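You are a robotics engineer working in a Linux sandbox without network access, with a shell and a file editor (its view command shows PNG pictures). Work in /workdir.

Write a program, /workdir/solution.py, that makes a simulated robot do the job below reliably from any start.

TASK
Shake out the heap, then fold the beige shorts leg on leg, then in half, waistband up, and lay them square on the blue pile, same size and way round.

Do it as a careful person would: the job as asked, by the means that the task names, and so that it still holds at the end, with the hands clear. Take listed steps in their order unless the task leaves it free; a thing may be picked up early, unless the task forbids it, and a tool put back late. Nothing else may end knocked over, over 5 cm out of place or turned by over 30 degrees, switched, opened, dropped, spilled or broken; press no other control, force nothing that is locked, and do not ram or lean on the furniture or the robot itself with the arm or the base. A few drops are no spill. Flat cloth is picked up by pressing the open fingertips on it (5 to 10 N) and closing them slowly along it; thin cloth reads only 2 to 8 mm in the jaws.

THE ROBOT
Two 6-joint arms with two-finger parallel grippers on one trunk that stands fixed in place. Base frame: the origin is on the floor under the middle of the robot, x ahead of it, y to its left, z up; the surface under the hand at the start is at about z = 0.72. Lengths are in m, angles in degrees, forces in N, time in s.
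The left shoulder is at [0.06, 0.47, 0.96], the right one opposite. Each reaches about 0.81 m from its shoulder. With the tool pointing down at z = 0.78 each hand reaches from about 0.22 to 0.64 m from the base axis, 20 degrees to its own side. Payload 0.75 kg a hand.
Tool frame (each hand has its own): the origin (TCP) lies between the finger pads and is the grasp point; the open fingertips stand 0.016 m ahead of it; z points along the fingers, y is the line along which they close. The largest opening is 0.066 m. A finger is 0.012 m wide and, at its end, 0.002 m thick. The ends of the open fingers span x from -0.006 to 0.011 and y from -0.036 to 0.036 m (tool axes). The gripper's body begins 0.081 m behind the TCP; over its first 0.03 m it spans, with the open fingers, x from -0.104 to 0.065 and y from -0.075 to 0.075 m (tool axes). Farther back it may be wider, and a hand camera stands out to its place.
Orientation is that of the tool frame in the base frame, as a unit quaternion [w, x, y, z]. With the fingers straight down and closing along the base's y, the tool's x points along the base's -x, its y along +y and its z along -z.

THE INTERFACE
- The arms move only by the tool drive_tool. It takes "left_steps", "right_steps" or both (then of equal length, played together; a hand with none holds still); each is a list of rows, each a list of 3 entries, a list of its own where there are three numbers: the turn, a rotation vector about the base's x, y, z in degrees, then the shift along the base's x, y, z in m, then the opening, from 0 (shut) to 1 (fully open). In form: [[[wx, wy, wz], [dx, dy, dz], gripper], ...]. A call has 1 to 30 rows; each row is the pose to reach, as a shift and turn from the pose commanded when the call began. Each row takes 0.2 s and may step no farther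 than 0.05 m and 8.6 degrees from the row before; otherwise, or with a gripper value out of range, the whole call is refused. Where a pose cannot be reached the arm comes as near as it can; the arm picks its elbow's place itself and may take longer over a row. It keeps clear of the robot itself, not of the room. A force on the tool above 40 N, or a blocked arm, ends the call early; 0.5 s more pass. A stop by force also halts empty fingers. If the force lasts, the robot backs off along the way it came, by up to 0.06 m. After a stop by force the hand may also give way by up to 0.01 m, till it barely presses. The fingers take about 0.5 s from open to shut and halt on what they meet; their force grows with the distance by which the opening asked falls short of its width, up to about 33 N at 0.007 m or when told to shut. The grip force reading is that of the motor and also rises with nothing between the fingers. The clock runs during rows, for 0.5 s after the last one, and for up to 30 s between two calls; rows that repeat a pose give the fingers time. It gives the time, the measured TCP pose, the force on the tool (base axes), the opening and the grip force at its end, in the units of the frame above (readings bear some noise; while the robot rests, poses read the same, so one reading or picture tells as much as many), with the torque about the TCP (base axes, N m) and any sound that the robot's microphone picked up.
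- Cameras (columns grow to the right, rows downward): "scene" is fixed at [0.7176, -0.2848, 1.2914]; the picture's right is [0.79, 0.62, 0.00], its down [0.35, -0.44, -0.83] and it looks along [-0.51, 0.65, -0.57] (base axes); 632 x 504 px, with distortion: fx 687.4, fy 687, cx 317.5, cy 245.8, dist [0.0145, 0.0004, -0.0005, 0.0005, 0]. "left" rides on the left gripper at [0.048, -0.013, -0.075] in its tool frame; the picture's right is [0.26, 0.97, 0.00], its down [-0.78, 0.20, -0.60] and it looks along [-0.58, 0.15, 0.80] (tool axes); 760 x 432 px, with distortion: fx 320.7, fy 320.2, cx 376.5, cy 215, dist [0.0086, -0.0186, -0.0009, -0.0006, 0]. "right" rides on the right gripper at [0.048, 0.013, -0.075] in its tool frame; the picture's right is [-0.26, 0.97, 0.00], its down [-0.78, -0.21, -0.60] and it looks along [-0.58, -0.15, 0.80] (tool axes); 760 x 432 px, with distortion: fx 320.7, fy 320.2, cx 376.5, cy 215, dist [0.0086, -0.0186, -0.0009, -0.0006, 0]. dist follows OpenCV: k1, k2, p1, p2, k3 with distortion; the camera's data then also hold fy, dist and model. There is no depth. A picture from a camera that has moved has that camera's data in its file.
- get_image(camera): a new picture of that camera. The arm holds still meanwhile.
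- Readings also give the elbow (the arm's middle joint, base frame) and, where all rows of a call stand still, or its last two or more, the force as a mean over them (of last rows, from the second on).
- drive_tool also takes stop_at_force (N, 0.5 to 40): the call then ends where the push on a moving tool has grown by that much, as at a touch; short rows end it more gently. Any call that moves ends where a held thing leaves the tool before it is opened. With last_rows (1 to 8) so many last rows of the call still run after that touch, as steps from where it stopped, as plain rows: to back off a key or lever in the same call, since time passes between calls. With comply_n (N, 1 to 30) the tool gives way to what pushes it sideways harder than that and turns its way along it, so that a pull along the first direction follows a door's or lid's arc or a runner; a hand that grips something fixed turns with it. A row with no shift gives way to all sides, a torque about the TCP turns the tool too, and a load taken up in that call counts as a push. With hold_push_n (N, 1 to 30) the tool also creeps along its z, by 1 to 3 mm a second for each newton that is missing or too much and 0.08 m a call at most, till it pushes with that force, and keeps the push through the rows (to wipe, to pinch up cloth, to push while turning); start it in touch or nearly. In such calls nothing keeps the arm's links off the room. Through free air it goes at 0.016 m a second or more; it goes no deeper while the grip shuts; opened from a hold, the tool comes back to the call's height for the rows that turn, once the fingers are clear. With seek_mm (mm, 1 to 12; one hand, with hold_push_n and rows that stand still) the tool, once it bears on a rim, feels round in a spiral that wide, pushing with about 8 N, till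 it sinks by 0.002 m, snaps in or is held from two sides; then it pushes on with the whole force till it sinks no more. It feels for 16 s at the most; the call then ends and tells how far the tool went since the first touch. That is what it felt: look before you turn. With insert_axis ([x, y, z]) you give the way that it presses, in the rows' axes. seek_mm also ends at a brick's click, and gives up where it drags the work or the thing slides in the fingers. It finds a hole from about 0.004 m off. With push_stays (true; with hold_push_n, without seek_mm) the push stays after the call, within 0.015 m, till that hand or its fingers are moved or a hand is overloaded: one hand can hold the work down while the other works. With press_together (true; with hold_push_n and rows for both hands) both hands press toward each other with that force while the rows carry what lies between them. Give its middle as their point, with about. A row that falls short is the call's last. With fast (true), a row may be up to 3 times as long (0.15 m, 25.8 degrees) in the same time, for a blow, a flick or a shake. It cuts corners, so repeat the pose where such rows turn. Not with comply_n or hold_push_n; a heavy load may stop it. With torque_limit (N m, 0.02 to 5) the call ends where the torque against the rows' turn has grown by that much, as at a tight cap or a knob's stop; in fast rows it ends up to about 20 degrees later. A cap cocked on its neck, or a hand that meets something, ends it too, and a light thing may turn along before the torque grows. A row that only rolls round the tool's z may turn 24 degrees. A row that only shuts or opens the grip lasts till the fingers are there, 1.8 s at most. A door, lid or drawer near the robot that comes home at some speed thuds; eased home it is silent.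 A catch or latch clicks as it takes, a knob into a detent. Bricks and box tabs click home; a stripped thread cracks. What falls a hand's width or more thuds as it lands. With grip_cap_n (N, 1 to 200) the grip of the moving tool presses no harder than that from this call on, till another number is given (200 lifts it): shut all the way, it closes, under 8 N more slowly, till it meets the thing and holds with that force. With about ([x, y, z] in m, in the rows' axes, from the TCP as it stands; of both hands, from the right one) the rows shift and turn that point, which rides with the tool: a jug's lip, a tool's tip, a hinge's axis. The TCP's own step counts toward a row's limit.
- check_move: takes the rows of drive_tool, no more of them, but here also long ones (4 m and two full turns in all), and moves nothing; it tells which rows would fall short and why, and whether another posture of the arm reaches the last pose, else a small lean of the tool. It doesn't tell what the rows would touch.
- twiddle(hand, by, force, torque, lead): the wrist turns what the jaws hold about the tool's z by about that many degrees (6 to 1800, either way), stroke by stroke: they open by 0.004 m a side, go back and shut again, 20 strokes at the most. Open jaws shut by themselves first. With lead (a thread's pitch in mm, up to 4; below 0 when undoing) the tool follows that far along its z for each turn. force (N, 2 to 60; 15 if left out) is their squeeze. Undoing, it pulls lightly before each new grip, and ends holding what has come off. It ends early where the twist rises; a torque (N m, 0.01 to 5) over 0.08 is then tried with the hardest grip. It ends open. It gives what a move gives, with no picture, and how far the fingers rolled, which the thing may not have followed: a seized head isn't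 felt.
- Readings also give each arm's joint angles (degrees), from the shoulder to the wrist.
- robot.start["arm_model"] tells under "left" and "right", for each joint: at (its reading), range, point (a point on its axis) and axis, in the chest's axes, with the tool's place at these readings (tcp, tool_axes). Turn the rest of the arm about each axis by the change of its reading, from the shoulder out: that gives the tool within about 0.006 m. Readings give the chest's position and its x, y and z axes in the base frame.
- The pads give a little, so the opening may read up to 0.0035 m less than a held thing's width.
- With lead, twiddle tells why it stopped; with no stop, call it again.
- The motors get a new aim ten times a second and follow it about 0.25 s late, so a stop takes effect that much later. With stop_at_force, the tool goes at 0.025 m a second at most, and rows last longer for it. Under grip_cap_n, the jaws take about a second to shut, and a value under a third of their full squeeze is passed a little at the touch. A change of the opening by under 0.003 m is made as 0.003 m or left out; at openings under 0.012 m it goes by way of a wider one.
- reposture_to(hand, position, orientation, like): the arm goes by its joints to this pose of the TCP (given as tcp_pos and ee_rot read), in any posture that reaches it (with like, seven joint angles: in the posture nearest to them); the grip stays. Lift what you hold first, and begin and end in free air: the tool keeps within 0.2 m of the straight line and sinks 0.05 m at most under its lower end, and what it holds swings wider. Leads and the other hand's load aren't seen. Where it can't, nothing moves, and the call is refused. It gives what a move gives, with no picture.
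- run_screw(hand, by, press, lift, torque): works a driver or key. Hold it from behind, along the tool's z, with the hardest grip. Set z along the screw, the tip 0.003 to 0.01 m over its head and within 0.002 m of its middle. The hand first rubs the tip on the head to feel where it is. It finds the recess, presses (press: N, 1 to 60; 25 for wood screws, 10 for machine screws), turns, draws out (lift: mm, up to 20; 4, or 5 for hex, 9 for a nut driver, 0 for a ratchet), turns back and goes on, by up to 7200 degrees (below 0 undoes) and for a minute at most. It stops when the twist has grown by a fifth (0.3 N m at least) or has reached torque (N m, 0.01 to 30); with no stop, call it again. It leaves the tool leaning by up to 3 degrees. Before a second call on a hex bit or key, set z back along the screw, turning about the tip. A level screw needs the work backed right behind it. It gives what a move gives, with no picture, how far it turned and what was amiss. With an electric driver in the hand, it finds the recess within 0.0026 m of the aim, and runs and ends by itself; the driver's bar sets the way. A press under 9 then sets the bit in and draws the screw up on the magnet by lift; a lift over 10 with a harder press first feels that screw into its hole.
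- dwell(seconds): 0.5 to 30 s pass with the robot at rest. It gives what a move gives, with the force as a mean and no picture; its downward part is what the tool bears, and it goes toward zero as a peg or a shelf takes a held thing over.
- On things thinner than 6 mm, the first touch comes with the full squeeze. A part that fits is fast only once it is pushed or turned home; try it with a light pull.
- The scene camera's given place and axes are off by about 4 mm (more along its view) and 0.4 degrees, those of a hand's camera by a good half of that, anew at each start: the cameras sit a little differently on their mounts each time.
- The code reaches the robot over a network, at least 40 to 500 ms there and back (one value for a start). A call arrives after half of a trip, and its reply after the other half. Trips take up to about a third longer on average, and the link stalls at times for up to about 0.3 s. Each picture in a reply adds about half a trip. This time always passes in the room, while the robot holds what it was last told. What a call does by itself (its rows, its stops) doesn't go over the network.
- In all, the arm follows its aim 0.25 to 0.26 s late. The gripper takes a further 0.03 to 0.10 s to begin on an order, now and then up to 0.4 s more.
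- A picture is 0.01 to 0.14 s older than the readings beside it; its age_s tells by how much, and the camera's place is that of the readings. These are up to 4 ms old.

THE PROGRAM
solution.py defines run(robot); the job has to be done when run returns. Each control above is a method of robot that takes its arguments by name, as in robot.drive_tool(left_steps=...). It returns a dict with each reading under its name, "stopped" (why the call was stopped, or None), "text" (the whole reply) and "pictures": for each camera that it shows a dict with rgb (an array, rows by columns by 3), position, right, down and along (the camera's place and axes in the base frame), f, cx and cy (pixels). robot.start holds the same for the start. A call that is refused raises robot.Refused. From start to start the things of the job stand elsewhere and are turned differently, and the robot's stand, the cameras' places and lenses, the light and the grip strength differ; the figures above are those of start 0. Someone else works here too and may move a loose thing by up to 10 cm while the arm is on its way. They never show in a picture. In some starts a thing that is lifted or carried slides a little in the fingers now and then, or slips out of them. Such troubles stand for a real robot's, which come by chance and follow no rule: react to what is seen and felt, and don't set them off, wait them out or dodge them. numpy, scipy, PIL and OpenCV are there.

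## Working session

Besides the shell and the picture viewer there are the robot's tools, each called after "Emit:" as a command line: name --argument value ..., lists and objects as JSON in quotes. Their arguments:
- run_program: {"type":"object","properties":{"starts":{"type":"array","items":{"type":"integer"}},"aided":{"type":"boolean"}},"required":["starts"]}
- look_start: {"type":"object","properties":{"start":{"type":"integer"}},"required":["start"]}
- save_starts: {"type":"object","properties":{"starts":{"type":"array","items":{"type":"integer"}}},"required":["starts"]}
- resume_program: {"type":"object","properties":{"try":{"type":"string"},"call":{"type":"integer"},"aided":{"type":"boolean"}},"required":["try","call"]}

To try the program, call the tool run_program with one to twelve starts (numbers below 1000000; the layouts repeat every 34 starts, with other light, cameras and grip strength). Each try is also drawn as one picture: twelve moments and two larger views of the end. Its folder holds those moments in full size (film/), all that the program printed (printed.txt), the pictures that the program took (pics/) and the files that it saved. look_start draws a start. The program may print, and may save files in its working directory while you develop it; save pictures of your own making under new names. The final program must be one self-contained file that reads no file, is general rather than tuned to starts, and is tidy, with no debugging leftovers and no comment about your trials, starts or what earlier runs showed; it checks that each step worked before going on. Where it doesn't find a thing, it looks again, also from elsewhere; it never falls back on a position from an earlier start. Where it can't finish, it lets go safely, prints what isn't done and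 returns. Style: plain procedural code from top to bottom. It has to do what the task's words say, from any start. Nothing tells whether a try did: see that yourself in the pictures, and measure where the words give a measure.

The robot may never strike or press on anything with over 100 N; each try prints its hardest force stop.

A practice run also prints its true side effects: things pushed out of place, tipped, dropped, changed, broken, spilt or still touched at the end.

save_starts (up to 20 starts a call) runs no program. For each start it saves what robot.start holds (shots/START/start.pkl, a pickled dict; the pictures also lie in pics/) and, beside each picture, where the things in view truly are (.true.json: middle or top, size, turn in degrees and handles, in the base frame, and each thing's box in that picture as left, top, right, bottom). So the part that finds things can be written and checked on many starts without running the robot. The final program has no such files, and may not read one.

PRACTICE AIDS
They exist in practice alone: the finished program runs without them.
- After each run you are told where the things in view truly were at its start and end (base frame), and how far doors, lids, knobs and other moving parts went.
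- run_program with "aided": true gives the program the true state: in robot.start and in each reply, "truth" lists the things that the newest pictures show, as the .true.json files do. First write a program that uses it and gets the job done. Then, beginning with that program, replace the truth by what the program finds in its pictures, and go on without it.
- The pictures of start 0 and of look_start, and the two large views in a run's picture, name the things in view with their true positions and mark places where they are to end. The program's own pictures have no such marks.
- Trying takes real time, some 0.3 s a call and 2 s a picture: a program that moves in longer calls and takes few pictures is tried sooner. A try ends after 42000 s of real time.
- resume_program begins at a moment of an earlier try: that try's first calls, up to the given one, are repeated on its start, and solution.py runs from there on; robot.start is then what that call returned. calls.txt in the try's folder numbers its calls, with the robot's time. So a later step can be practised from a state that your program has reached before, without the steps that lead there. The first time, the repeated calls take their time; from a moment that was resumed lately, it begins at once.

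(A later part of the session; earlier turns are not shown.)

```bash
cd /workdir/dev; cat a_arm.py
```

```text
import re

import cv2
import numpy as np
from scipy.optimize import least_squares
from scipy.spatial.transform import Rotation as Rot

HANDS = ('left', 'right')
SIDE = {'left': 1, 'right': -1}
OTHER = {'left': 'right', 'right': 'left'}
SHOULDER = {h: np.array([0.06, 0.47 * SIDE[h], 0.96]) for h in HANDS}
UPPER_ARM, FOREARM, HAND, ELBOW_OFFSET = 0.3059, 0.30, 0.20, 11.3
TIP_DEPTH, GRIP_DEPTH, HALF_OPENING = 0.016, 0.012, 0.033
GRIPPER = [(x, side * y, z) for side in (1, -1) for x, y, z in
           ((0, 0.01, 0.015), (0, 0.04, -0.03), (0, 0.08, -0.07), (-0.105, 0.04, -0.07), (0.075, 0.04, -0.07))]
DOWN = Rot.from_quat([0, 1, 0, 0])
TABLE = 0.72
BOARD_THICKNESS, PILE_HEIGHT, BASKET_HEIGHT = 0.008, 0.04, 0.09
UP, BACK = np.array([0.0, 0.0, 1.0]), np.array([-0.9, 0.0])
CELL, MAP_ORIGIN, MAP_SHAPE = 0.002, np.array([0.08, -0.7]), (880, 480)
GREEN, TAN, BLUE, GREY_BLUE, HIDDEN = 1, 2, 3, 4, 5
OPEN_FINGERS = (((0, 135), (280, 113), (280, 150), (135, 432), (0, 432)),
                ((473, 195), (488, 167), (700, 275), (760, 290), (760, 432), (524, 432)))
SHUT_FINGERS = (((700, 432), (696, 305), (540, 246), (481, 212), (380, 146), (253, 190), (177, 172), (115, 250), (105, 432)),)
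SURVEY_POSES = ((0.35, 0.4, 1.12, 15, -80), (0.32, 0.22, 1.15, 5, 0), (0.35, 0.42, 1.12, 15, 80),
                (0.42, 0.48, 1.15, 30, 165), (0.42, 0.15, 1.13, 38, 165))
SWING, STAND, NEAREST, FARTHEST = 40, 0.155, 0.255, 0.695
PUSH, SQUEEZE, WALL_GRIP = 9, 14, 20
BITE, SWEEP, MARGIN, HEM = 0.04, 0.025, 0.019, 0.035
ONE_CORNER, WHOLE_BAND, BOTH_HEMS, BULKY = 0.0042, 0.0036, 0.003, 0.01
BOTH_LEGS = {'left': (0.0046, BULKY), 'right': (0.0052, 0.0083)}
INSET, SKID, SLACK, WIDEST_GAP = 0.018, 0.005, 0.02, 0.036
WAIST_SPAN, LIFT = 0.365, 0.045
RISE, LEG, SLANT, ROLL, LEVER = 0.278, 0.2, 0.017, 0.008, 0.19
HEAVIEST, DRIFT, JERK, SPRING_BACK = np.array([-0.028, 0]), -9, -4, np.array([0.007, 0.012, 2])
DOUBLED = np.array([(-0.275, 0.004), (-0.1, -0.003), (0.08, 0), (0.197, 0.012), (0.215, 0.275), (0.08, 0.277), (0, 0.268),
                    (-0.12, 0.242), (-0.26, 0.196)])
HANDIEST = np.array([0.575, 0.105, 103])
PULLS = ((0.19, 0.132), (0.17, 0.165), (0.16, 0.2), (0.16, 0.24))
LEG_TRACK = ((-0.355, 0.34, 0.06), (-0.35, 0.29, 0.025), (-0.235, 0.195, 0.075), (-0.14, 0.085, 0.075), (-0.07, 0.05, 0.04),
             (0, 0.028, 0.04))
HALF_TRACK = ((0.335, 0.325, 0.06), (0.325, 0.275, 0.025), (0.275, 0.215, 0.045), (0.18, 0.116, 0.05), (0.14, 0.075, 0.06),
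              (0.07, 0.05, 0.04), (0, 0.028, 0.04))
CORNER_TRACK = ((0.12, 0.61), (0.33, 0.43), (0.3, 0.23), (0.14, 0.07), (0.03, 0.02))
FAN_TRACK = (((-0.033, 0.295), 1.37, 1.5, 0.1), ((-0.043, 0.32), 1.26, 1, 0.08), ((0.06, 0.04), 1.09, 0, 0.07),
             ((0.1, -0.072), 1.02, 0, 0.06), ((0.2, -0.077), 0.95, 0, 0.05), ((0.275, -0.07), 0.875, 0, 0.04))
PEELING = ((0.285, 0.03), (0.25, 0.16), (0.16, 0.26), (0.09, 0.305), (0.02, 0.335), (-0.04, 0.38))
NEAT, UNTIDY, CRUMPLED, PATIENCE = 0.025, np.array([0.034, 0.055]), 0.06, 1200

S = {}


# ---------------------------------------------------------------- geometry

def wrap(angle):
    return (angle + 180) % 360 - 180


def heading(v):
    return np.degrees(np.arctan2(v[1], v[0]))


def towards(angle):
    return np.array([np.cos(np.radians(angle)), np.sin(np.radians(angle))])


def unit(v):
    return np.asarray(v, float) / (np.linalg.norm(v, axis=-1, keepdims=True) + 1e-12)


def at(xy, z):
    return np.array([xy[0], xy[1], z], float)


def within(place, points):
    """Points given along and to the left of a place (x, y, heading), in the base frame."""
    return place[:2] + np.asarray(points) @ np.array([towards(place[2]), towards(place[2] + 90)])


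def seen_from(place, points):
    """Points of the base frame, along and to the left of a place."""
    return (np.asarray(points) - place[:2]) @ np.array([towards(place[2]), towards(place[2] + 90)]).T


def turn_z(angle):
    return Rot.from_euler('z', angle, degrees=True)


def orient(yaw, lean=0, lean_to=0):
    """Tool pointing down, its -x along yaw, then tipped so that it points towards lean_to."""
    return Rot.from_rotvec(np.radians(lean) * at(towards(lean_to - 90), 0)) * turn_z(yaw) * DOWN


def azimuth(h, p):
    return heading(np.asarray(p)[:2] - SHOULDER[h][:2])


def distance(h, p):
    return np.linalg.norm(np.asarray(p)[:2] - SHOULDER[h][:2])


def radial(h, p, lean=0, twist=0):
    """Tool leaning outward in the plane of the arm."""
    return orient(azimuth(h, p) + twist, lean, azimuth(h, p))


def forward(h, q):
    """Tool position and rotation matrix from pan, lift, elbow, roll, pitch and twist."""
    upper, fore, wrist = Rot.from_euler('ZYZ', [[q[0], q[1] + ELBOW_OFFSET, 0], [q[0], q[1] + q[2], 0], q[3:]],
                                        degrees=True).as_matrix()
    tool = fore @ wrist
    return SHOULDER[h] + upper[:, 2] * UPPER_ARM + fore[:, 2] * FOREARM + tool[:, 2] * HAND, tool


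def inverse(h, p, tool):
    """The joint angles of a pose, and the wrist's place as seen from the shoulder."""
    wrist = np.asarray(p) - HAND * tool.apply(UP) - SHOULDER[h]
    d = np.clip(np.linalg.norm(wrist), 0.1, 0.6)
    bend = 180 - np.degrees(np.arccos((UPPER_ARM ** 2 + FOREARM ** 2 - d * d) / (2 * UPPER_ARM * FOREARM)))
    lift = np.degrees(np.arctan2(np.hypot(*wrist[:2]), wrist[2])
                      - np.arccos((UPPER_ARM ** 2 + d * d - FOREARM ** 2) / (2 * UPPER_ARM * d)))
    fore = Rot.from_euler('ZY', [heading(wrist), lift + bend], degrees=True)
    roll, pitch, twist = (fore.inv() * tool).as_euler('ZYZ', degrees=True)
    if abs(roll) > 100:
        roll, pitch, twist = wrap(roll + 180), -pitch, wrap(twist + 180)
    return np.array([heading(wrist), lift - ELBOW_OFFSET, bend + ELBOW_OFFSET, roll, pitch, twist]), wrist


def reachable(h, p, tool, spare=0.0):
    """Whether the arm takes this pose with some room left in every joint."""
    q, wrist = inverse(h, p, tool)
    _, lift, _, roll, pitch, twist = q - S['fit'][h][6:]
    out = np.hypot(*wrist[:2]) + spare
    return (0.13 < np.hypot(out, wrist[2]) < 0.592 and out > 0.08 and lift < 68
            and abs(roll) < 85 and 12 < pitch < 120 and abs(twist) < 168)


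def reach_pose(h, tip, yaw, least_lean=0, swing=0):
    """Pose with the fingertips at tip and the least lean; tip gives way, upward or inward, if no lean reaches it."""
    tip = np.array(tip, float)
    twist = np.clip(yaw - azimuth(h, tip), -160, 160)
    if tip[0] < NEAREST and tip[2] < 0.85 and least_lean == 0:
        tool = orient(azimuth(h, tip) + twist, min(45, (NEAREST - tip[0]) / 0.0013), 180)
        return tip - GRIP_DEPTH * tool.apply(UP), tool
    for _ in range(70):
        most_lean = max(least_lean, int(np.interp(tip[2], (0.755, 0.85), (48, 90))))
        for lean in [*range(least_lean, most_lean + 1, 3), *range(least_lean - 3, -1, -3)]:
            tool = orient(azimuth(h, tip) + twist, lean, azimuth(h, tip) + swing)
            p = tip - GRIP_DEPTH * tool.apply(UP)
            if reachable(h, p, tool, 0.012):
                return p, tool
        outward = towards(azimuth(h, tip)) * np.sign(distance(h, tip) - 0.4)
        tip += 0.008 * (UP if tip[2] < 0.8 and distance(h, tip) > 0.4 else at(-outward, 0))
    return p, tool


def with_errors(h, p, tool, sign):
    """A pose as read turned into the true one (sign 1), or the other way round (sign -1)."""
    q = inverse(h, p, tool)[0]
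    before, after = forward(h, q), forward(h, q + sign * S['fit'][h][6:])
    return [p + after[0] - before[0], Rot.from_matrix(after[1] @ before[1].T) * tool]


# ---------------------------------------------------------------- moving

def reading(h):
    w, x, y, z = S['reply'][h + '_ee_rot']
    return [np.array(S['reply'][h + '_tcp_pos']), Rot.from_quat([x, y, z, w])]


def measured(h):
    return with_errors(h, *reading(h), 1)


def fingertip(h):
    p, tool = measured(h)
    return p + GRIP_DEPTH * tool.apply(UP)


def between(h, a, b, s, by_joints):
    """Pose part way from a to b, either by the joints or straight with the tool turning along with the arm."""
    grip = a[2] + (b[2] - a[2]) * s
    if by_joints:
        ends = [inverse(h, *e[:2])[0] for e in (a, b)]
        p, axes = forward(h, ends[0] + (ends[1] - ends[0]) * s)
        return [p, Rot.from_matrix(axes), grip]
    ends = [(turn_z(-azimuth(h, e[0])) * e[1] * DOWN.inv()).as_euler('YXZ') for e in (a, b)]
    p = a[0] + (b[0] - a[0]) * s
    return [p, turn_z(azimuth(h, p)) * Rot.from_euler('YXZ', ends[0] + (ends[1] - ends[0]) * s) * DOWN, grip]


def row_sizes(paths):
    return np.array([(np.linalg.norm(a[0] - b[0]), np.degrees((a[1] * b[1].inv()).magnitude()))
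                     for rows in paths for a, b in zip(rows, rows[1:])])


def way(p=None, tool=None, grip=None, step=0.048, rows=1, by_joints=False):
    """A waypoint; what is left out stays as it is. step is the longest row, rows their least number."""
    return {'pose': [None if p is None else np.array(p, float), tool, grip], 'step': step, 'rows': rows,
            'by_joints': by_joints}


def plan(ways):
    """The poses to send for these waypoints, row by row, and the row at which each waypoint is reached."""
    path, arrivals = {h: [S['sent'][h][:2] + S[h][2:]] for h in ways}, []
    for points in zip(*ways.values()):
        goal, least = {}, 1
        for h, w in zip(ways, points):
            w['pose'] = pose = [old if new is None else new for old, new in zip(S[h], w['pose'])]
            least = max(least, w['rows'], int(np.ceil(np.linalg.norm(pose[0] - S[h][0]) / w['step'] - 1e-6)))
            S[h], goal[h] = list(pose), with_errors(h, *pose[:2], -1) + pose[2:]
        for count in range(least, least + 60):
            shares = np.arange(count + 1) / count
            if not arrivals and any(w['by_joints'] for w in points):
                shares = np.r_[0, np.linspace(0.35 / count, 1, count + 1)]
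            part = {h: [between(h, path[h][-1], goal[h], s, w['by_joints'] or count > least + 20) for s in shares]
                    for h, w in zip(ways, points)}
            if (row_sizes(part.values()) < [0.14, 24]).all():
                break
        for h in ways:
            path[h] += part[h][1:]
        arrivals.append(len(path[h]) - 1)
    return path, arrivals


def has_arrived(h, pose):
    p, tool = reading(h)
    return np.linalg.norm(p - pose[0]) < 0.022 and (tool * pose[1].inv()).magnitude() < np.radians(8)


def move(ways, hold=0, tries=3, **options):
    """Drives each hand through its waypoints, all in step; after a stop it goes on more slowly. False if it fell short."""
    path, arrivals = plan(ways)
    path = {h: rows + rows[-1:] * hold for h, rows in path.items()}
    fast = {'fast': True} if (row_sizes(path.values()) > [0.0498, 8.5]).any() else {}
    for first in range(0, arrivals[-1] + hold, 30):
        steps = {h + '_steps': [[np.degrees((r[1] * rows[first][1].inv()).as_rotvec()).round(4).tolist(),
                                 (r[0] - rows[first][0]).round(6).tolist(), float(np.clip(r[2], 0, 1))]
                                for r in rows[first + 1:first + 31]] for h, rows in path.items()}
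        try:
            reply = S['reply'] = S['robot'].drive_tool(**steps, **fast, **options)
        except S['robot'].Refused:
            import traceback; note('REFUSED', traceback.format_exc()[-200:])  # DEV
            for h, rows in path.items():
                S[h], S['sent'][h] = measured(h) + rows[first][2:], rows[first]
            return False
        short = ' '.join(str(reply[key]) for key in reply if 'reach' in key)
        if reply['stopped'] or short and not all(has_arrived(h, rows[:first + 31][-1]) for h, rows in path.items()):
            note('STOPPED', reply['stopped'], short, arrivals)  # DEV
            row = first + int((re.findall(r'row (\d+)', reply['stopped'] or short) + [1])[0])
            for h in ways:
                S[h], S['sent'][h] = measured(h) + path[h][row][2:], reading(h)
            done = int(np.searchsorted(arrivals[:-1], row)) + bool(short)
            if tries == 1 or done == len(arrivals):
                return False
            rest = {h: [dict(w, step=min(w['step'], 0.04)) for w in points[done:]] for h, points in ways.items()}
            return move(rest, hold, tries - 1, **options)
    S['sent'].update({h: rows[-1] for h, rows in path.items()})
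    return True
```

```bash
cd /workdir/dev; cat b_see.py c_find.py
```

```text
# ---------------------------------------------------------------- cameras

def finger_mask(h, shape):
    """Pixels of a hand's picture that its own fingers hide."""
    mask = np.zeros(shape, np.uint8)
    if h in HANDS:
        fingers = OPEN_FINGERS if S['reply'][h + '_width'] > HALF_OPENING else SHUT_FINGERS
        mask = cv2.dilate(cv2.fillPoly(mask, [np.array(finger) for finger in fingers], 1), disc(16))
    return (mask[:, ::-1] if h == 'right' else mask) > 0


def disc(radius):
    return cv2.getStructuringElement(cv2.MORPH_ELLIPSE, (2 * int(radius) + 1,) * 2)


def colour_kinds(rgb):
    """The colour class of each pixel, with red and blue balanced on the table's green."""
    r, g, b = cv2.split(cv2.GaussianBlur(rgb, (0, 0), 1.0) + 3)
    burnt = r > 250
    green = (r < 0.95 * g) & (b < g) & (r + b < 1.82 * g) & (g > 60)
    darkest, redness = 45, 0.96
    if green.sum() > 2000:
        gain = np.clip(np.sqrt(1.08 / np.median(b[green] / r[green])), 0.92, 1.05)
        r, b, darkest = r / gain, b * gain, max(darkest, 0.42 * np.median(g[green]))
        redness = np.clip(1.2 * np.median(r[green] / g[green]), 0.96, 1.02)
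    kind = np.zeros(r.shape, np.uint8)
    kind[(b > 1.06 * r) & (b > 1.02 * g) & (b > 35)] = GREY_BLUE
    kind[(b > 1.3 * r) & (b > 1.2 * g) & (b > 35)] = BLUE
    kind[(r < 0.95 * g) & (b < 0.99 * g) & (r + b < 1.86 * g) & (g > 28)] = GREEN
    kind[(r > redness * g) & (b < 0.93 * r) & (r > darkest) | burnt] = TAN
    return kind


def make_view(h, picture):
    """A picture with its colour classes and the joint readings that go with it."""
    view = dict(picture, hand=h, place=np.array(picture['position'], float),
                axes=np.array([picture['right'], picture['down'], picture['along']], float),
                lens=np.array([[picture['f'], 0, picture['cx']], [0, picture['fy'], picture['cy']], [0, 0, 1]]),
                dist=np.array(picture['dist'], float))
    view['given'] = view['place'], view['axes']
    if h in HANDS:
        sign = -SIDE[h]
        view['joints'] = np.array(S['reply'][h + '_joint angles'])[[0, 1, 3, 4, 5, 6]] * [sign, 1, 1, sign, 1, sign]
    view['kind'] = colour_kinds(np.asarray(picture['rgb'], np.float32))
    view['kind'][finger_mask(h, view['kind'].shape)] = HIDDEN
    view['rim'] = green_rim(view)
    return view


def camera_rays(view, pixels):
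    flat = cv2.undistortPoints(np.array(pixels, float).reshape(-1, 1, 2), view['lens'], view['dist']).reshape(-1, 2)
    return unit(np.c_[flat, np.ones(len(flat))])


def project(view, points):
    local = (np.asarray(points) - view['place']) @ view['axes'].T
    depth = np.maximum(local[..., 2], 1e-4)
    x, y = np.clip(local[..., 0] / depth, -9, 9), np.clip(local[..., 1] / depth, -9, 9)
    k1, k2, p1, p2, k3 = view['dist']
    r = np.minimum(x * x + y * y, 2.5)
    gain = 1 + k1 * r + k2 * r ** 2 + k3 * r ** 3
    return np.stack([view['cx'] + view['f'] * (x * gain + 2 * p1 * x * y + p2 * (r + 2 * x * x)),
                     view['cy'] + view['fy'] * (y * gain + p1 * (r + 2 * y * y) + 2 * p2 * x * y)], -1)


def green_rim(view):
    """Rays to the borders of the table's green, and the normal of the plane each border runs in."""
    green = cv2.morphologyEx(np.uint8(view['kind'] == GREEN), cv2.MORPH_OPEN, disc(1))
    clear = cv2.erode(np.uint8(~np.isin(view['kind'], (HIDDEN, BLUE))), disc(5), borderValue=0)
    here, ahead = [np.zeros((1, 2))], [np.ones((1, 2))]
    for line in cv2.findContours(green, cv2.RETR_LIST, cv2.CHAIN_APPROX_NONE)[0]:
        line = line[:, 0]
        if len(line) > 100:
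            after, before = np.roll(line, -8, 0), np.roll(line, 8, 0)
            straight = np.linalg.norm((after + before) / 2 - line, axis=1) < 1.3
            keep = straight & (clear[line[:, 1], line[:, 0]] > 0) & (np.arange(len(line)) % 5 == 0)
            along = unit(after - before)
            border = line + 0.5 * along[:, ::-1] * [-1, 1]
            here.append(border[keep])
            ahead.append((border + along)[keep])
    rays = camera_rays(view, np.vstack(here))
    return rays, unit(np.cross(rays, camera_rays(view, np.vstack(ahead))))


def box_corners(box):
    """Corners of (x, y, length, width, yaw), anticlockwise."""
    half = np.array([[1, 1], [-1, 1], [-1, -1], [1, -1]]) * box[2:4] / 2
    return box[:2] + half[:, :1] * towards(box[4]) + half[:, 1:] * towards(box[4] + 90)


def place_of(box):
    return box[[0, 1, 4]]


def landmarks(place, table, board):
    """The edges of table and board that border on green as seen from place: their two ends."""
    edges = []
    for box, top in ((table, TABLE), (board, TABLE + BOARD_THICKNESS)):
        if box is not None:
            corners = box_corners(box)
            for a, b in zip(corners, np.roll(corners, -1, 0)):
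                z = TABLE if (place[:2] - a) @ towards(heading(b - a) - 90) > 0 else top
                edges.append([at(a, z), at(b, z)][::1 if box is table else -1])
    return np.array(edges)


def match_edges(view, place, axes, edges, tolerance):
    """For each border ray, the edge it lies on, or -1."""
    rays, normals = view['rim'][0] @ axes, view['rim'][1] @ axes
    a, b = edges[:, 0] - place, edges[:, 1] - place
    planes = unit(np.cross(a, b))
    miss = np.abs(rays @ planes.T)
    miss[(rays @ np.cross(planes, a).T < 0) | (rays @ np.cross(b, planes).T < 0) | (normals @ planes.T < 0.975)] = 9
    return np.where(miss.min(1) < tolerance, miss.argmin(1), -1)


def edge_misses(view, place, axes, edges, match):
    planes = unit(np.cross(edges[:, 0] - place, edges[:, 1] - place))
    return (view['rim'][0][match >= 0] @ axes * planes[match[match >= 0]]).sum(1)


def true_camera(view, errors):
    """Place and axes of a camera, and how far its tool is off, given joint and mount errors."""
    place, axes = view['given']
    shift, turn = np.zeros(3), np.eye(3)
    if 'joints' in view:
        read, true = forward(view['hand'], view['joints']), forward(view['hand'], view['joints'] + errors[6:])
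        shift, turn = true[0] - read[0], true[1] @ read[1].T
        place = true[0] + turn @ (place - read[0])
    axes = cv2.Rodrigues(np.radians(errors[3:6]))[0] @ axes @ turn.T
    return place + errors[:3] @ axes, axes, shift


def calibrate(views, tolerances):
    """Fits the table, the board and each camera's errors so that all views agree on their edges."""
    mount = [0.0025] * 3 + [0.25] * 3
    spread = {'table': [0.05, 0.2, 0.05, 0.2, 1], 'board': [0.02] * 4 + [5], 'scene': [0.004] * 3 + [0.4] * 3,
              'left': mount + [1, 1, 1, 3, 3, 3], 'right': mount + [1, 1, 1, 3, 3, 3]}
    fit = S['fit']
    names = list(fit)
    cuts = np.cumsum([len(fit[name]) for name in names])[:-1]
    scale = np.concatenate([spread[name] for name in names])
    prior = np.concatenate([fit[name] * (name in ('table', 'board')) for name in names])

    def sights(x):
        guess = dict(zip(names, np.split(x, cuts)))
        for view in views:
            place, axes, shift = true_camera(view, guess[view['hand']])
            yield (view, place, axes, landmarks(place, guess['table'], guess.get('board'))), shift

    def misfit(x, matches, weights, tolerance):
        parts = [(x - prior) / scale]
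        for (sight, shift), match, weight in zip(sights(x), matches, weights):
            parts += [weight * np.arcsinh(edge_misses(*sight, match) * 8 / tolerance), shift / 0.012]
        return np.concatenate(parts)

    x = np.concatenate([fit[name] for name in names])
    for tolerance in tolerances:
        matches = [match_edges(*sight, tolerance) for sight, _ in sights(x)]
        weights = [np.sqrt(4 / (12 + np.bincount(m + 1)))[m[m >= 0] + 1] for m in matches]
        x = least_squares(misfit, x, x_scale=scale, max_nfev=4, args=(matches, weights, tolerance)).x
    fit.update(zip(names, np.split(x, cuts)))
    for view in views:
        view['place'], view['axes'], _ = true_camera(view, fit[view['hand']])


def settle(view):
    """Applies the calibration to a new view and trims its turn to the edges that it shows."""
    place, axes, _ = true_camera(view, S['fit'][view['hand']])
    edges = landmarks(place, S['fit']['table'], None)
    match = match_edges(view, place, axes, edges, 0.015)
    weight = np.sqrt(4 / (30 + np.bincount(match + 1)))[match[match >= 0] + 1]

    def misfit(turn):
        misses = edge_misses(view, place, cv2.Rodrigues(turn)[0] @ axes, edges, match)
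        return np.r_[weight * np.arcsinh(misses / 0.003), turn / 0.003]

    view['place'], view['axes'] = place, cv2.Rodrigues(least_squares(misfit, np.zeros(3), x_scale=0.003).x)[0] @ axes
    return view


# ---------------------------------------------------------------- maps of the table top

def to_cell(xy):
    return (np.asarray(xy)[..., :2] - MAP_ORIGIN) / CELL


def to_table(cell):
    return np.asarray(cell) * CELL + MAP_ORIGIN


def cells_of(mask):
    return to_table(np.argwhere(mask)[:, ::-1])


def polygon_mask(corners):
    return cv2.fillPoly(np.zeros(MAP_SHAPE, np.uint8), [np.int32(np.round(to_cell(corners)))], 1) > 0


def box_mask(box, margin=0.0):
    return polygon_mask(box_corners(box + np.array([0, 0, 2, 2, 0]) * margin))


def morph(mask, operation, radius):
    return cv2.morphologyEx(np.uint8(mask), operation, disc(round(radius / CELL))) > 0


def depth_in(mask):
    """How far inside the mask each cell lies; below zero outside."""
    inside, outside = (cv2.distanceTransform(np.uint8(part), cv2.DIST_L2, 5) for part in (mask, ~mask))
    return (inside - outside) * CELL


def sample(mask, points):
    cell = np.clip(np.round(to_cell(points)).astype(int), 0, np.array(MAP_SHAPE[::-1]) - 1)
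    return mask[cell[..., 1], cell[..., 0]]


def top_view(view, z, layer='kind'):
    """The picture as it falls on the level z, cell by cell."""
    rows, columns = np.mgrid[1.5:MAP_SHAPE[0]:4, 1.5:MAP_SHAPE[1]:4]
    pixels = project(view, np.dstack([to_table(np.dstack([columns, rows])), np.full(rows.shape, z)]))
    pixels = cv2.resize(np.float32(pixels), MAP_SHAPE[::-1])
    return cv2.remap(view[layer], pixels, None, cv2.INTER_NEAREST, borderValue=HIDDEN)


def blobs(mask):
    """The filled connected parts of a mask, largest first."""
    lines = cv2.findContours(np.uint8(mask), cv2.RETR_EXTERNAL, cv2.CHAIN_APPROX_NONE)[0]
    lines = sorted((line for line in lines if cv2.contourArea(line) * CELL ** 2 > 0.004), key=cv2.contourArea)
    return [cv2.drawContours(np.zeros(MAP_SHAPE, np.uint8), [line], 0, 1, -1) > 0 for line in lines[::-1]]


def outline(mask):
    lines = cv2.findContours(np.uint8(mask), cv2.RETR_EXTERNAL, cv2.CHAIN_APPROX_NONE)[0]
    return to_table(max(lines, key=len)[::-1, 0])


def fit_box(mask):
    """The smallest box around a mask, its length running away from the robot."""
    centre, size, yaw = cv2.minAreaRect(np.float32(outline(mask)))
    quarters = round(yaw / 90)
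    return np.array([*centre, *np.roll(size, quarters) + CELL, yaw - 90 * quarters])


def guess_table(views):
    """A first box around the green that the views show."""
    kinds = np.array([top_view(view, TABLE) for view in views])
    found = blobs((kinds == GREEN).sum(0) > 0.4 * (kinds != HIDDEN).sum(0))
    if not found:
        return None
    green = cells_of(found[0])
    near, far = np.percentile(green[:, 0], [10, 90]) @ np.array([[9, -1], [-1, 9]]) / 8
    rays = [(view['place'], view['rim'][0] @ view['axes']) for view in views]
    ys = np.concatenate([place[1] + (TABLE - place[2]) * (ray[:, 1] / ray[:, 2])[ray[:, 2] < -0.4] for place, ray in rays])
    right, left = np.percentile(ys, [2.5, 99])
    return np.array([(near + far) / 2, (left + right) / 2, far - near, left - right, 0])


def find_pile(views):
    """Where the top of the blue pile is, or None."""
    kinds = np.array([top_view(view, TABLE + PILE_HEIGHT - 0.005) for view in views])
    blue = np.isin(kinds, (BLUE, GREY_BLUE)).sum(0) > 2 * np.isin(kinds, (GREEN, TAN)).sum(0)
    deep = (kinds == BLUE).sum(0) / np.maximum((kinds != HIDDEN).sum(0), 1)
    found = [blob for blob in blobs(morph(blue & box_mask(S['fit']['table']), cv2.MORPH_OPEN, 0.008))
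             if deep[blob].sum() * CELL ** 2 > 0.015]
    return max(found, key=lambda blob: deep[blob].mean(), default=None)


def guess_board(views, pile):
    """A first box around the board under the pile."""
    kinds = np.array([top_view(view, TABLE + BOARD_THICKNESS) for view in views])
    wood = (kinds == TAN).sum(0) > np.maximum(2 * (kinds == GREEN).sum(0), 0.2 * (kinds != HIDDEN).sum(0))
    board = morph(wood & box_mask(pile, 0.035) | box_mask(pile, 0.004), cv2.MORPH_CLOSE, 0.01)
    return fit_box(morph(board, cv2.MORPH_OPEN, 0.06))

def find_cloth(views):
    """Where the beige cloth covers the table, and where bare table was seen."""
    kinds = np.array([top_view(view, TABLE + 0.006) for view in views])
    bare = morph((kinds == GREEN).any(0), cv2.MORPH_OPEN, 0.004)
    tan = (kinds == TAN).any(0) & ~bare & box_mask(S['fit']['table'], -0.006) & ~box_mask(S['fit']['board'], 0.008)
    found = blobs(morph(morph(tan, cv2.MORPH_CLOSE, 0.002), cv2.MORPH_OPEN, 0.002))
    warmth = np.zeros(MAP_SHAPE)
    for view, kind in zip(views, kinds):
        rgb = top_view(view, TABLE + 0.006, 'rgb') + 3.0
        warmth += (kind == TAN) * (1 - rgb[..., 2] / rgb[..., 0])
    warmth /= np.maximum((kinds == TAN).sum(0), 1)
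    found = [blob for blob in found if cells_of(blob)[:, 1].min() < S['fit']['board'][1]]
    return max(found, key=lambda blob: (warmth[blob] ** 2).sum()) if found else None, bare


def find_corners(cloth, bare, size=7):
    """The corners of the cloth's outline that stand against bare table, judged over about twice size cells each way."""
    line = outline(cloth)
    length = np.r_[0, np.cumsum(np.linalg.norm(np.diff(line[::2], axis=0), axis=1))]
    line = np.stack([np.interp(np.arange(0, length[-1], CELL), length, axis) for axis in line[::2].T], 1)
    back, ahead = unit(np.roll(line, size, 0) - line), unit(np.roll(line, -size, 0) - line)
    opening = (heading(back.T) - heading(ahead.T)) % 360
    near_bare = morph(bare, cv2.MORPH_DILATE, 0.008)
    corners = []
    for i in np.flatnonzero(opening < 140):
        if np.roll(opening, 8 - i)[:17].argmin() != 8:
            continue
        arms = [line[(i + way_round * (size // 2 + np.arange(2 * size))) % len(line)] for way_round in (1, -1)]
        edges = [unit(arm[size:].mean(0) - arm[:size].mean(0)) for arm in arms]
        angle = (heading(edges[1]) - heading(edges[0])) % 360
        if not 40 < angle < 135 or sample(near_bare, np.vstack(arms)).mean() < 0.8:
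            continue
        reach = np.linalg.solve(np.array([edges[0], -edges[1]]).T, arms[1].mean(0) - arms[0].mean(0))
        point = arms[0].mean(0) + reach[0] * edges[0]
        ring = point + 3.2 * size * CELL * towards(np.arange(0, 360, 5)).T
        corners.append({'point': point, 'edges': edges, 'angle': angle, 'blunt': np.linalg.norm(line - point, axis=1).min(),
                        'crowd': sample(cloth, ring).mean()})
    return corners


def find_tip(cloth, point, outward):
    """The bit of the cloth near point that lies farthest outward, as a list of one corner or of none."""
    cells = cells_of(cloth)
    near = cells[np.linalg.norm(cells - point, axis=1) < 0.07]
    if len(near) == 0:
        return []
    tip = near[near @ outward > (near @ outward).max() - CELL].mean(0)
    inward = heading(cells[np.linalg.norm(cells - tip, axis=1) < 0.035].mean(0) - tip)
    return [{'point': tip, 'edges': [towards(inward - 45), towards(inward + 45)], 'blunt': 0.0}]


def roundness(corner):
    """Small for the sharp square corner of a waistband, large for a fold."""
    return corner['blunt'] / 0.002 + abs(corner['angle'] - 90) / 12 + abs(corner['crowd'] - 0.26) / 0.04


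def edge_point(cloth, point, outward, lane=0.012):
    """Where the cloth ends on the way outward through point."""
    along, across = np.meshgrid(np.arange(-0.07, 0.07, CELL), np.linspace(-lane, lane, 7))
    inside = sample(cloth, point + along[..., None] * outward + across[..., None] * towards(heading(outward) + 90))
    return point + outward * (along[inside].max() if inside.any() else 0.0)


def edge_line(cloth, a, b):
    """A place on the edge that runs about from a to b with the cloth on its left, headed along it."""
    outward = towards(heading(b - a) - 90)
    edge = np.array([edge_point(cloth, a + (b - a) * s, outward, CELL) for s in np.linspace(0.08, 0.92, 20)])
    fit = cv2.fitLine(np.float32(edge), cv2.DIST_L1, 0, 1e-4, 1e-4).ravel()
    return np.r_[fit[2:], heading(fit[:2] * np.sign(fit[:2] @ (b - a)))]


def waist_ends(cloth, left, right):
    """The two ends of the waistband's edge, which lies towards the robot from about left to about right."""
    edge, ends = edge_line(cloth, left, right), []
    outward = towards(edge[2] - 90)
    for guess, sideways in ((left, -towards(edge[2])), (right, towards(edge[2]))):
        end = within(edge, (seen_from(edge, guess)[0], 0.024))
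        end = edge_point(cloth, end, sideways, 0.006) + 0.024 * outward
        ends.append(edge_point(cloth, end - 0.022 * sideways, outward) + 0.022 * sideways)
    return ends


def find_inseam(view, hem, down):
    """Where the legs meet on the line of the hems: at the sharpest line that runs along them."""
    offsets = np.arange(0.1, -0.1, -CELL / 2)
    line = hem + offsets[:, None] * towards(heading(down) + 90)
    grid = line - np.arange(0.012, 0.09, CELL)[:, None, None] * down
    pixels = np.float32(project(view, np.dstack([grid, np.full(grid.shape[:2], TABLE + 0.012)])))
    strip = np.log(cv2.remap(np.float32(view['rgb'][..., 0]) + 10, pixels, None, cv2.INTER_LINEAR, borderMode=cv2.BORDER_REPLICATE))
    fine, coarse = (cv2.GaussianBlur(strip, (0, 0), blur, sigmaY=2) for blur in (1.2, 2.4))
    sharp = cv2.GaussianBlur(((fine - coarse) ** 2).mean(0)[None], (0, 0), 12)[0]
    return line[min(np.argmax(sharp * (1 - (offsets / 0.1) ** 2) ** 2), np.argmax(offsets < -0.045))]


def fold_corner(cloth, planned):
    """Where the second fold is to meet the first one, headed down the legs of the doubled shorts."""
    place = planned
    for _ in range(2):
        fold = edge_line(cloth, *within(place, [(-0.2, 0), (0.06, 0)]))
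        waist, hem = (edge_line(cloth, *within(place, end)) for end in ([(-RISE, 0.18), (-RISE, 0.04)], [(LEG, 0.07), (LEG, 0.25)]))
        along = seen_from(fold, [waist[:2], hem[:2], planned[:2]])[:, 0] + [S['pile'][2], -LEG - 0.004, -0.004] - ROLL
        place = np.r_[within(fold, (np.clip(along[0], np.median(along) - 0.008, np.median(along) + 0.008), 0)), fold[2]]
    note('along', along - along[2])  # DEV
    return place


def misfit(cloth, shape, ignored=False):
    """How far the cloth sticks out of an outline, and how far it falls short, away from the board and the ignored cells."""
    inside, counted = polygon_mask(shape), ~(box_mask(S['fit']['board'], 0.03) | ignored)
    return np.array([-depth_in(a)[b & counted].min(initial=0) for a, b in ((inside, cloth), (cloth, inside))])


def doubled_misfit(cloth, place):
    """The larger of the two for the outline of shorts that lie leg on leg."""
    middle, shape = within(place, DOUBLED.mean(0)), DOUBLED - DOUBLED.mean(0)
    place = best_fit(np.float32(cloth) * 2 - 1, shape, np.r_[middle, place[2]], middle, 0.3, 15)
    return misfit(cloth, within(place, shape)).max()


def cloth_shift(view, cloth, point):
    """How far the cloth's outline near point lies from its place in the map; None if it is gone."""
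    kind, centre, span = top_view(view, TABLE + 0.008), tuple(np.round(to_cell(point))), 12
    tan = (kind == TAN) & ~box_mask(S['fit']['board'], 0.012)
    seen = cv2.getRectSubPix(np.float32(tan) - np.isin(kind, (GREEN, BLUE, GREY_BLUE)), (49, 49), centre)
    if np.abs(seen).sum() < 200:
        return np.zeros(2)
    known = cv2.getRectSubPix(np.float32(cloth) * 2 - 1, (49 + 2 * span,) * 2, centre)
    agreement = cv2.matchTemplate(known, seen, cv2.TM_CCORR).ravel() / np.abs(seen).sum()
    shifts = (span - np.mgrid[:2 * span + 1, :2 * span + 1][::-1].reshape(2, -1).T) * CELL
    best = np.argmax(agreement - 2.5 * np.linalg.norm(shifts, axis=1))
    note('track', np.round(shifts[best] * 1000), float(agreement[best]))  # DEV
    return shifts[best] if agreement[best] > 0.55 else None


def cast(view, line, height, level):
    """The cells of a level that the view shows in line with an outline this high above the table."""
    eye = view['place']
    return polygon_mask(eye[:2] + (line - eye[:2]) * (eye[2] - level) / (eye[2] - TABLE - height))


def cloth_evidence(views, level):
    """Cell by cell, 1 where the views show cloth at this level, -1 where they show none, 0 where they can't tell."""
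    seen = np.zeros(MAP_SHAPE, np.float32)
    for view in views:
        kind, top = top_view(view, level), cast(view, within(place_of(S['pile']), S['shape']), PILE_HEIGHT, level)
        wood = morph(cast(view, box_corners(S['fit']['board']), BOARD_THICKNESS, level) & ~top, cv2.MORPH_DILATE, 0.006)
        seen += np.float32((kind == TAN) & ~wood) - np.isin(kind, (GREEN, BLUE))
    return np.clip(seen, -1, 1)


def basket_evidence(views):
    """The same for the grey basket, at the level of its rim."""
    seen, level = np.zeros(MAP_SHAPE, np.float32), TABLE + BASKET_HEIGHT
    for view in views:
        kind, table = top_view(view, level), cast(view, box_corners(S['fit']['table']), 0, level)
        seen += np.isin(kind, (BLUE, GREY_BLUE)) | (kind == 0) & morph(table, cv2.MORPH_ERODE, 0.01)
        seen -= 4 * (kind == GREEN) + (kind == TAN)
    return np.clip(seen, -1, 1) * (box_mask(S['fit']['table'], 0.03) & ~box_mask(S['fit']['board'], 0.08))


def find_basket(views):
    """A box around the basket's rim, or None."""
    grey = morph(morph(basket_evidence(views) > 0, cv2.MORPH_CLOSE, 0.006), cv2.MORPH_OPEN, 0.04)
    found = [blob for blob in blobs(grey) if cells_of(blob)[:, 1].max() < S['fit']['board'][1]]
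    return fit_box(found[0]) if found else None


def best_fit(seen, shape, guess, pivot, stiffness, span=35):
    """The place near guess where an outline covers most evidence; it turns freely about pivot, and shifts against stiffness."""
    half, fits = 125, []
    patch = cv2.getRectSubPix(cv2.GaussianBlur(seen, (0, 0), 4), (2 * (half + span) + 1,) * 2, tuple(to_cell(guess)))
    shifts = (np.mgrid[:2 * span + 1, :2 * span + 1][::-1].reshape(2, -1).T - span) * CELL
    for turn in range(-25, 26):
        line = np.int32(np.round(within(np.array([half, half, guess[2] + turn]), shape / CELL)))
        stencil = cv2.fillPoly(np.zeros((2 * half + 1,) * 2, np.float32), [line], 1)
        swing = within(np.r_[pivot, turn], guess[:2] - pivot) - guess[:2]
        score = cv2.matchTemplate(patch, stencil, cv2.TM_CCORR).ravel() - stiffness * ((shifts - swing) ** 2).sum(1) / CELL ** 2
        fits.append((score.max() - 0.3 * turn ** 2, guess + np.r_[shifts[score.argmax()], turn]))
    return max(fits, key=lambda fit: fit[0])[1]


def find_shape(views, guess, pivot, stiffness, lifted=False):
    """The place near guess of cloth with the pile's outline; its near edge is left out if that is lifted."""
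    on_pile = sample(box_mask(S['pile']), within(guess, 0.7 * S['shape'])).mean()
    seen = cloth_evidence(views, TABLE + 0.012 + PILE_HEIGHT * on_pile)
    if lifted:
        seen[box_mask(np.r_[within(guess, (-0.17, 0)), 0.2, 0.5, guess[2]])] = 0
    return best_fit(seen, S['shape'], guess, pivot, stiffness)
```

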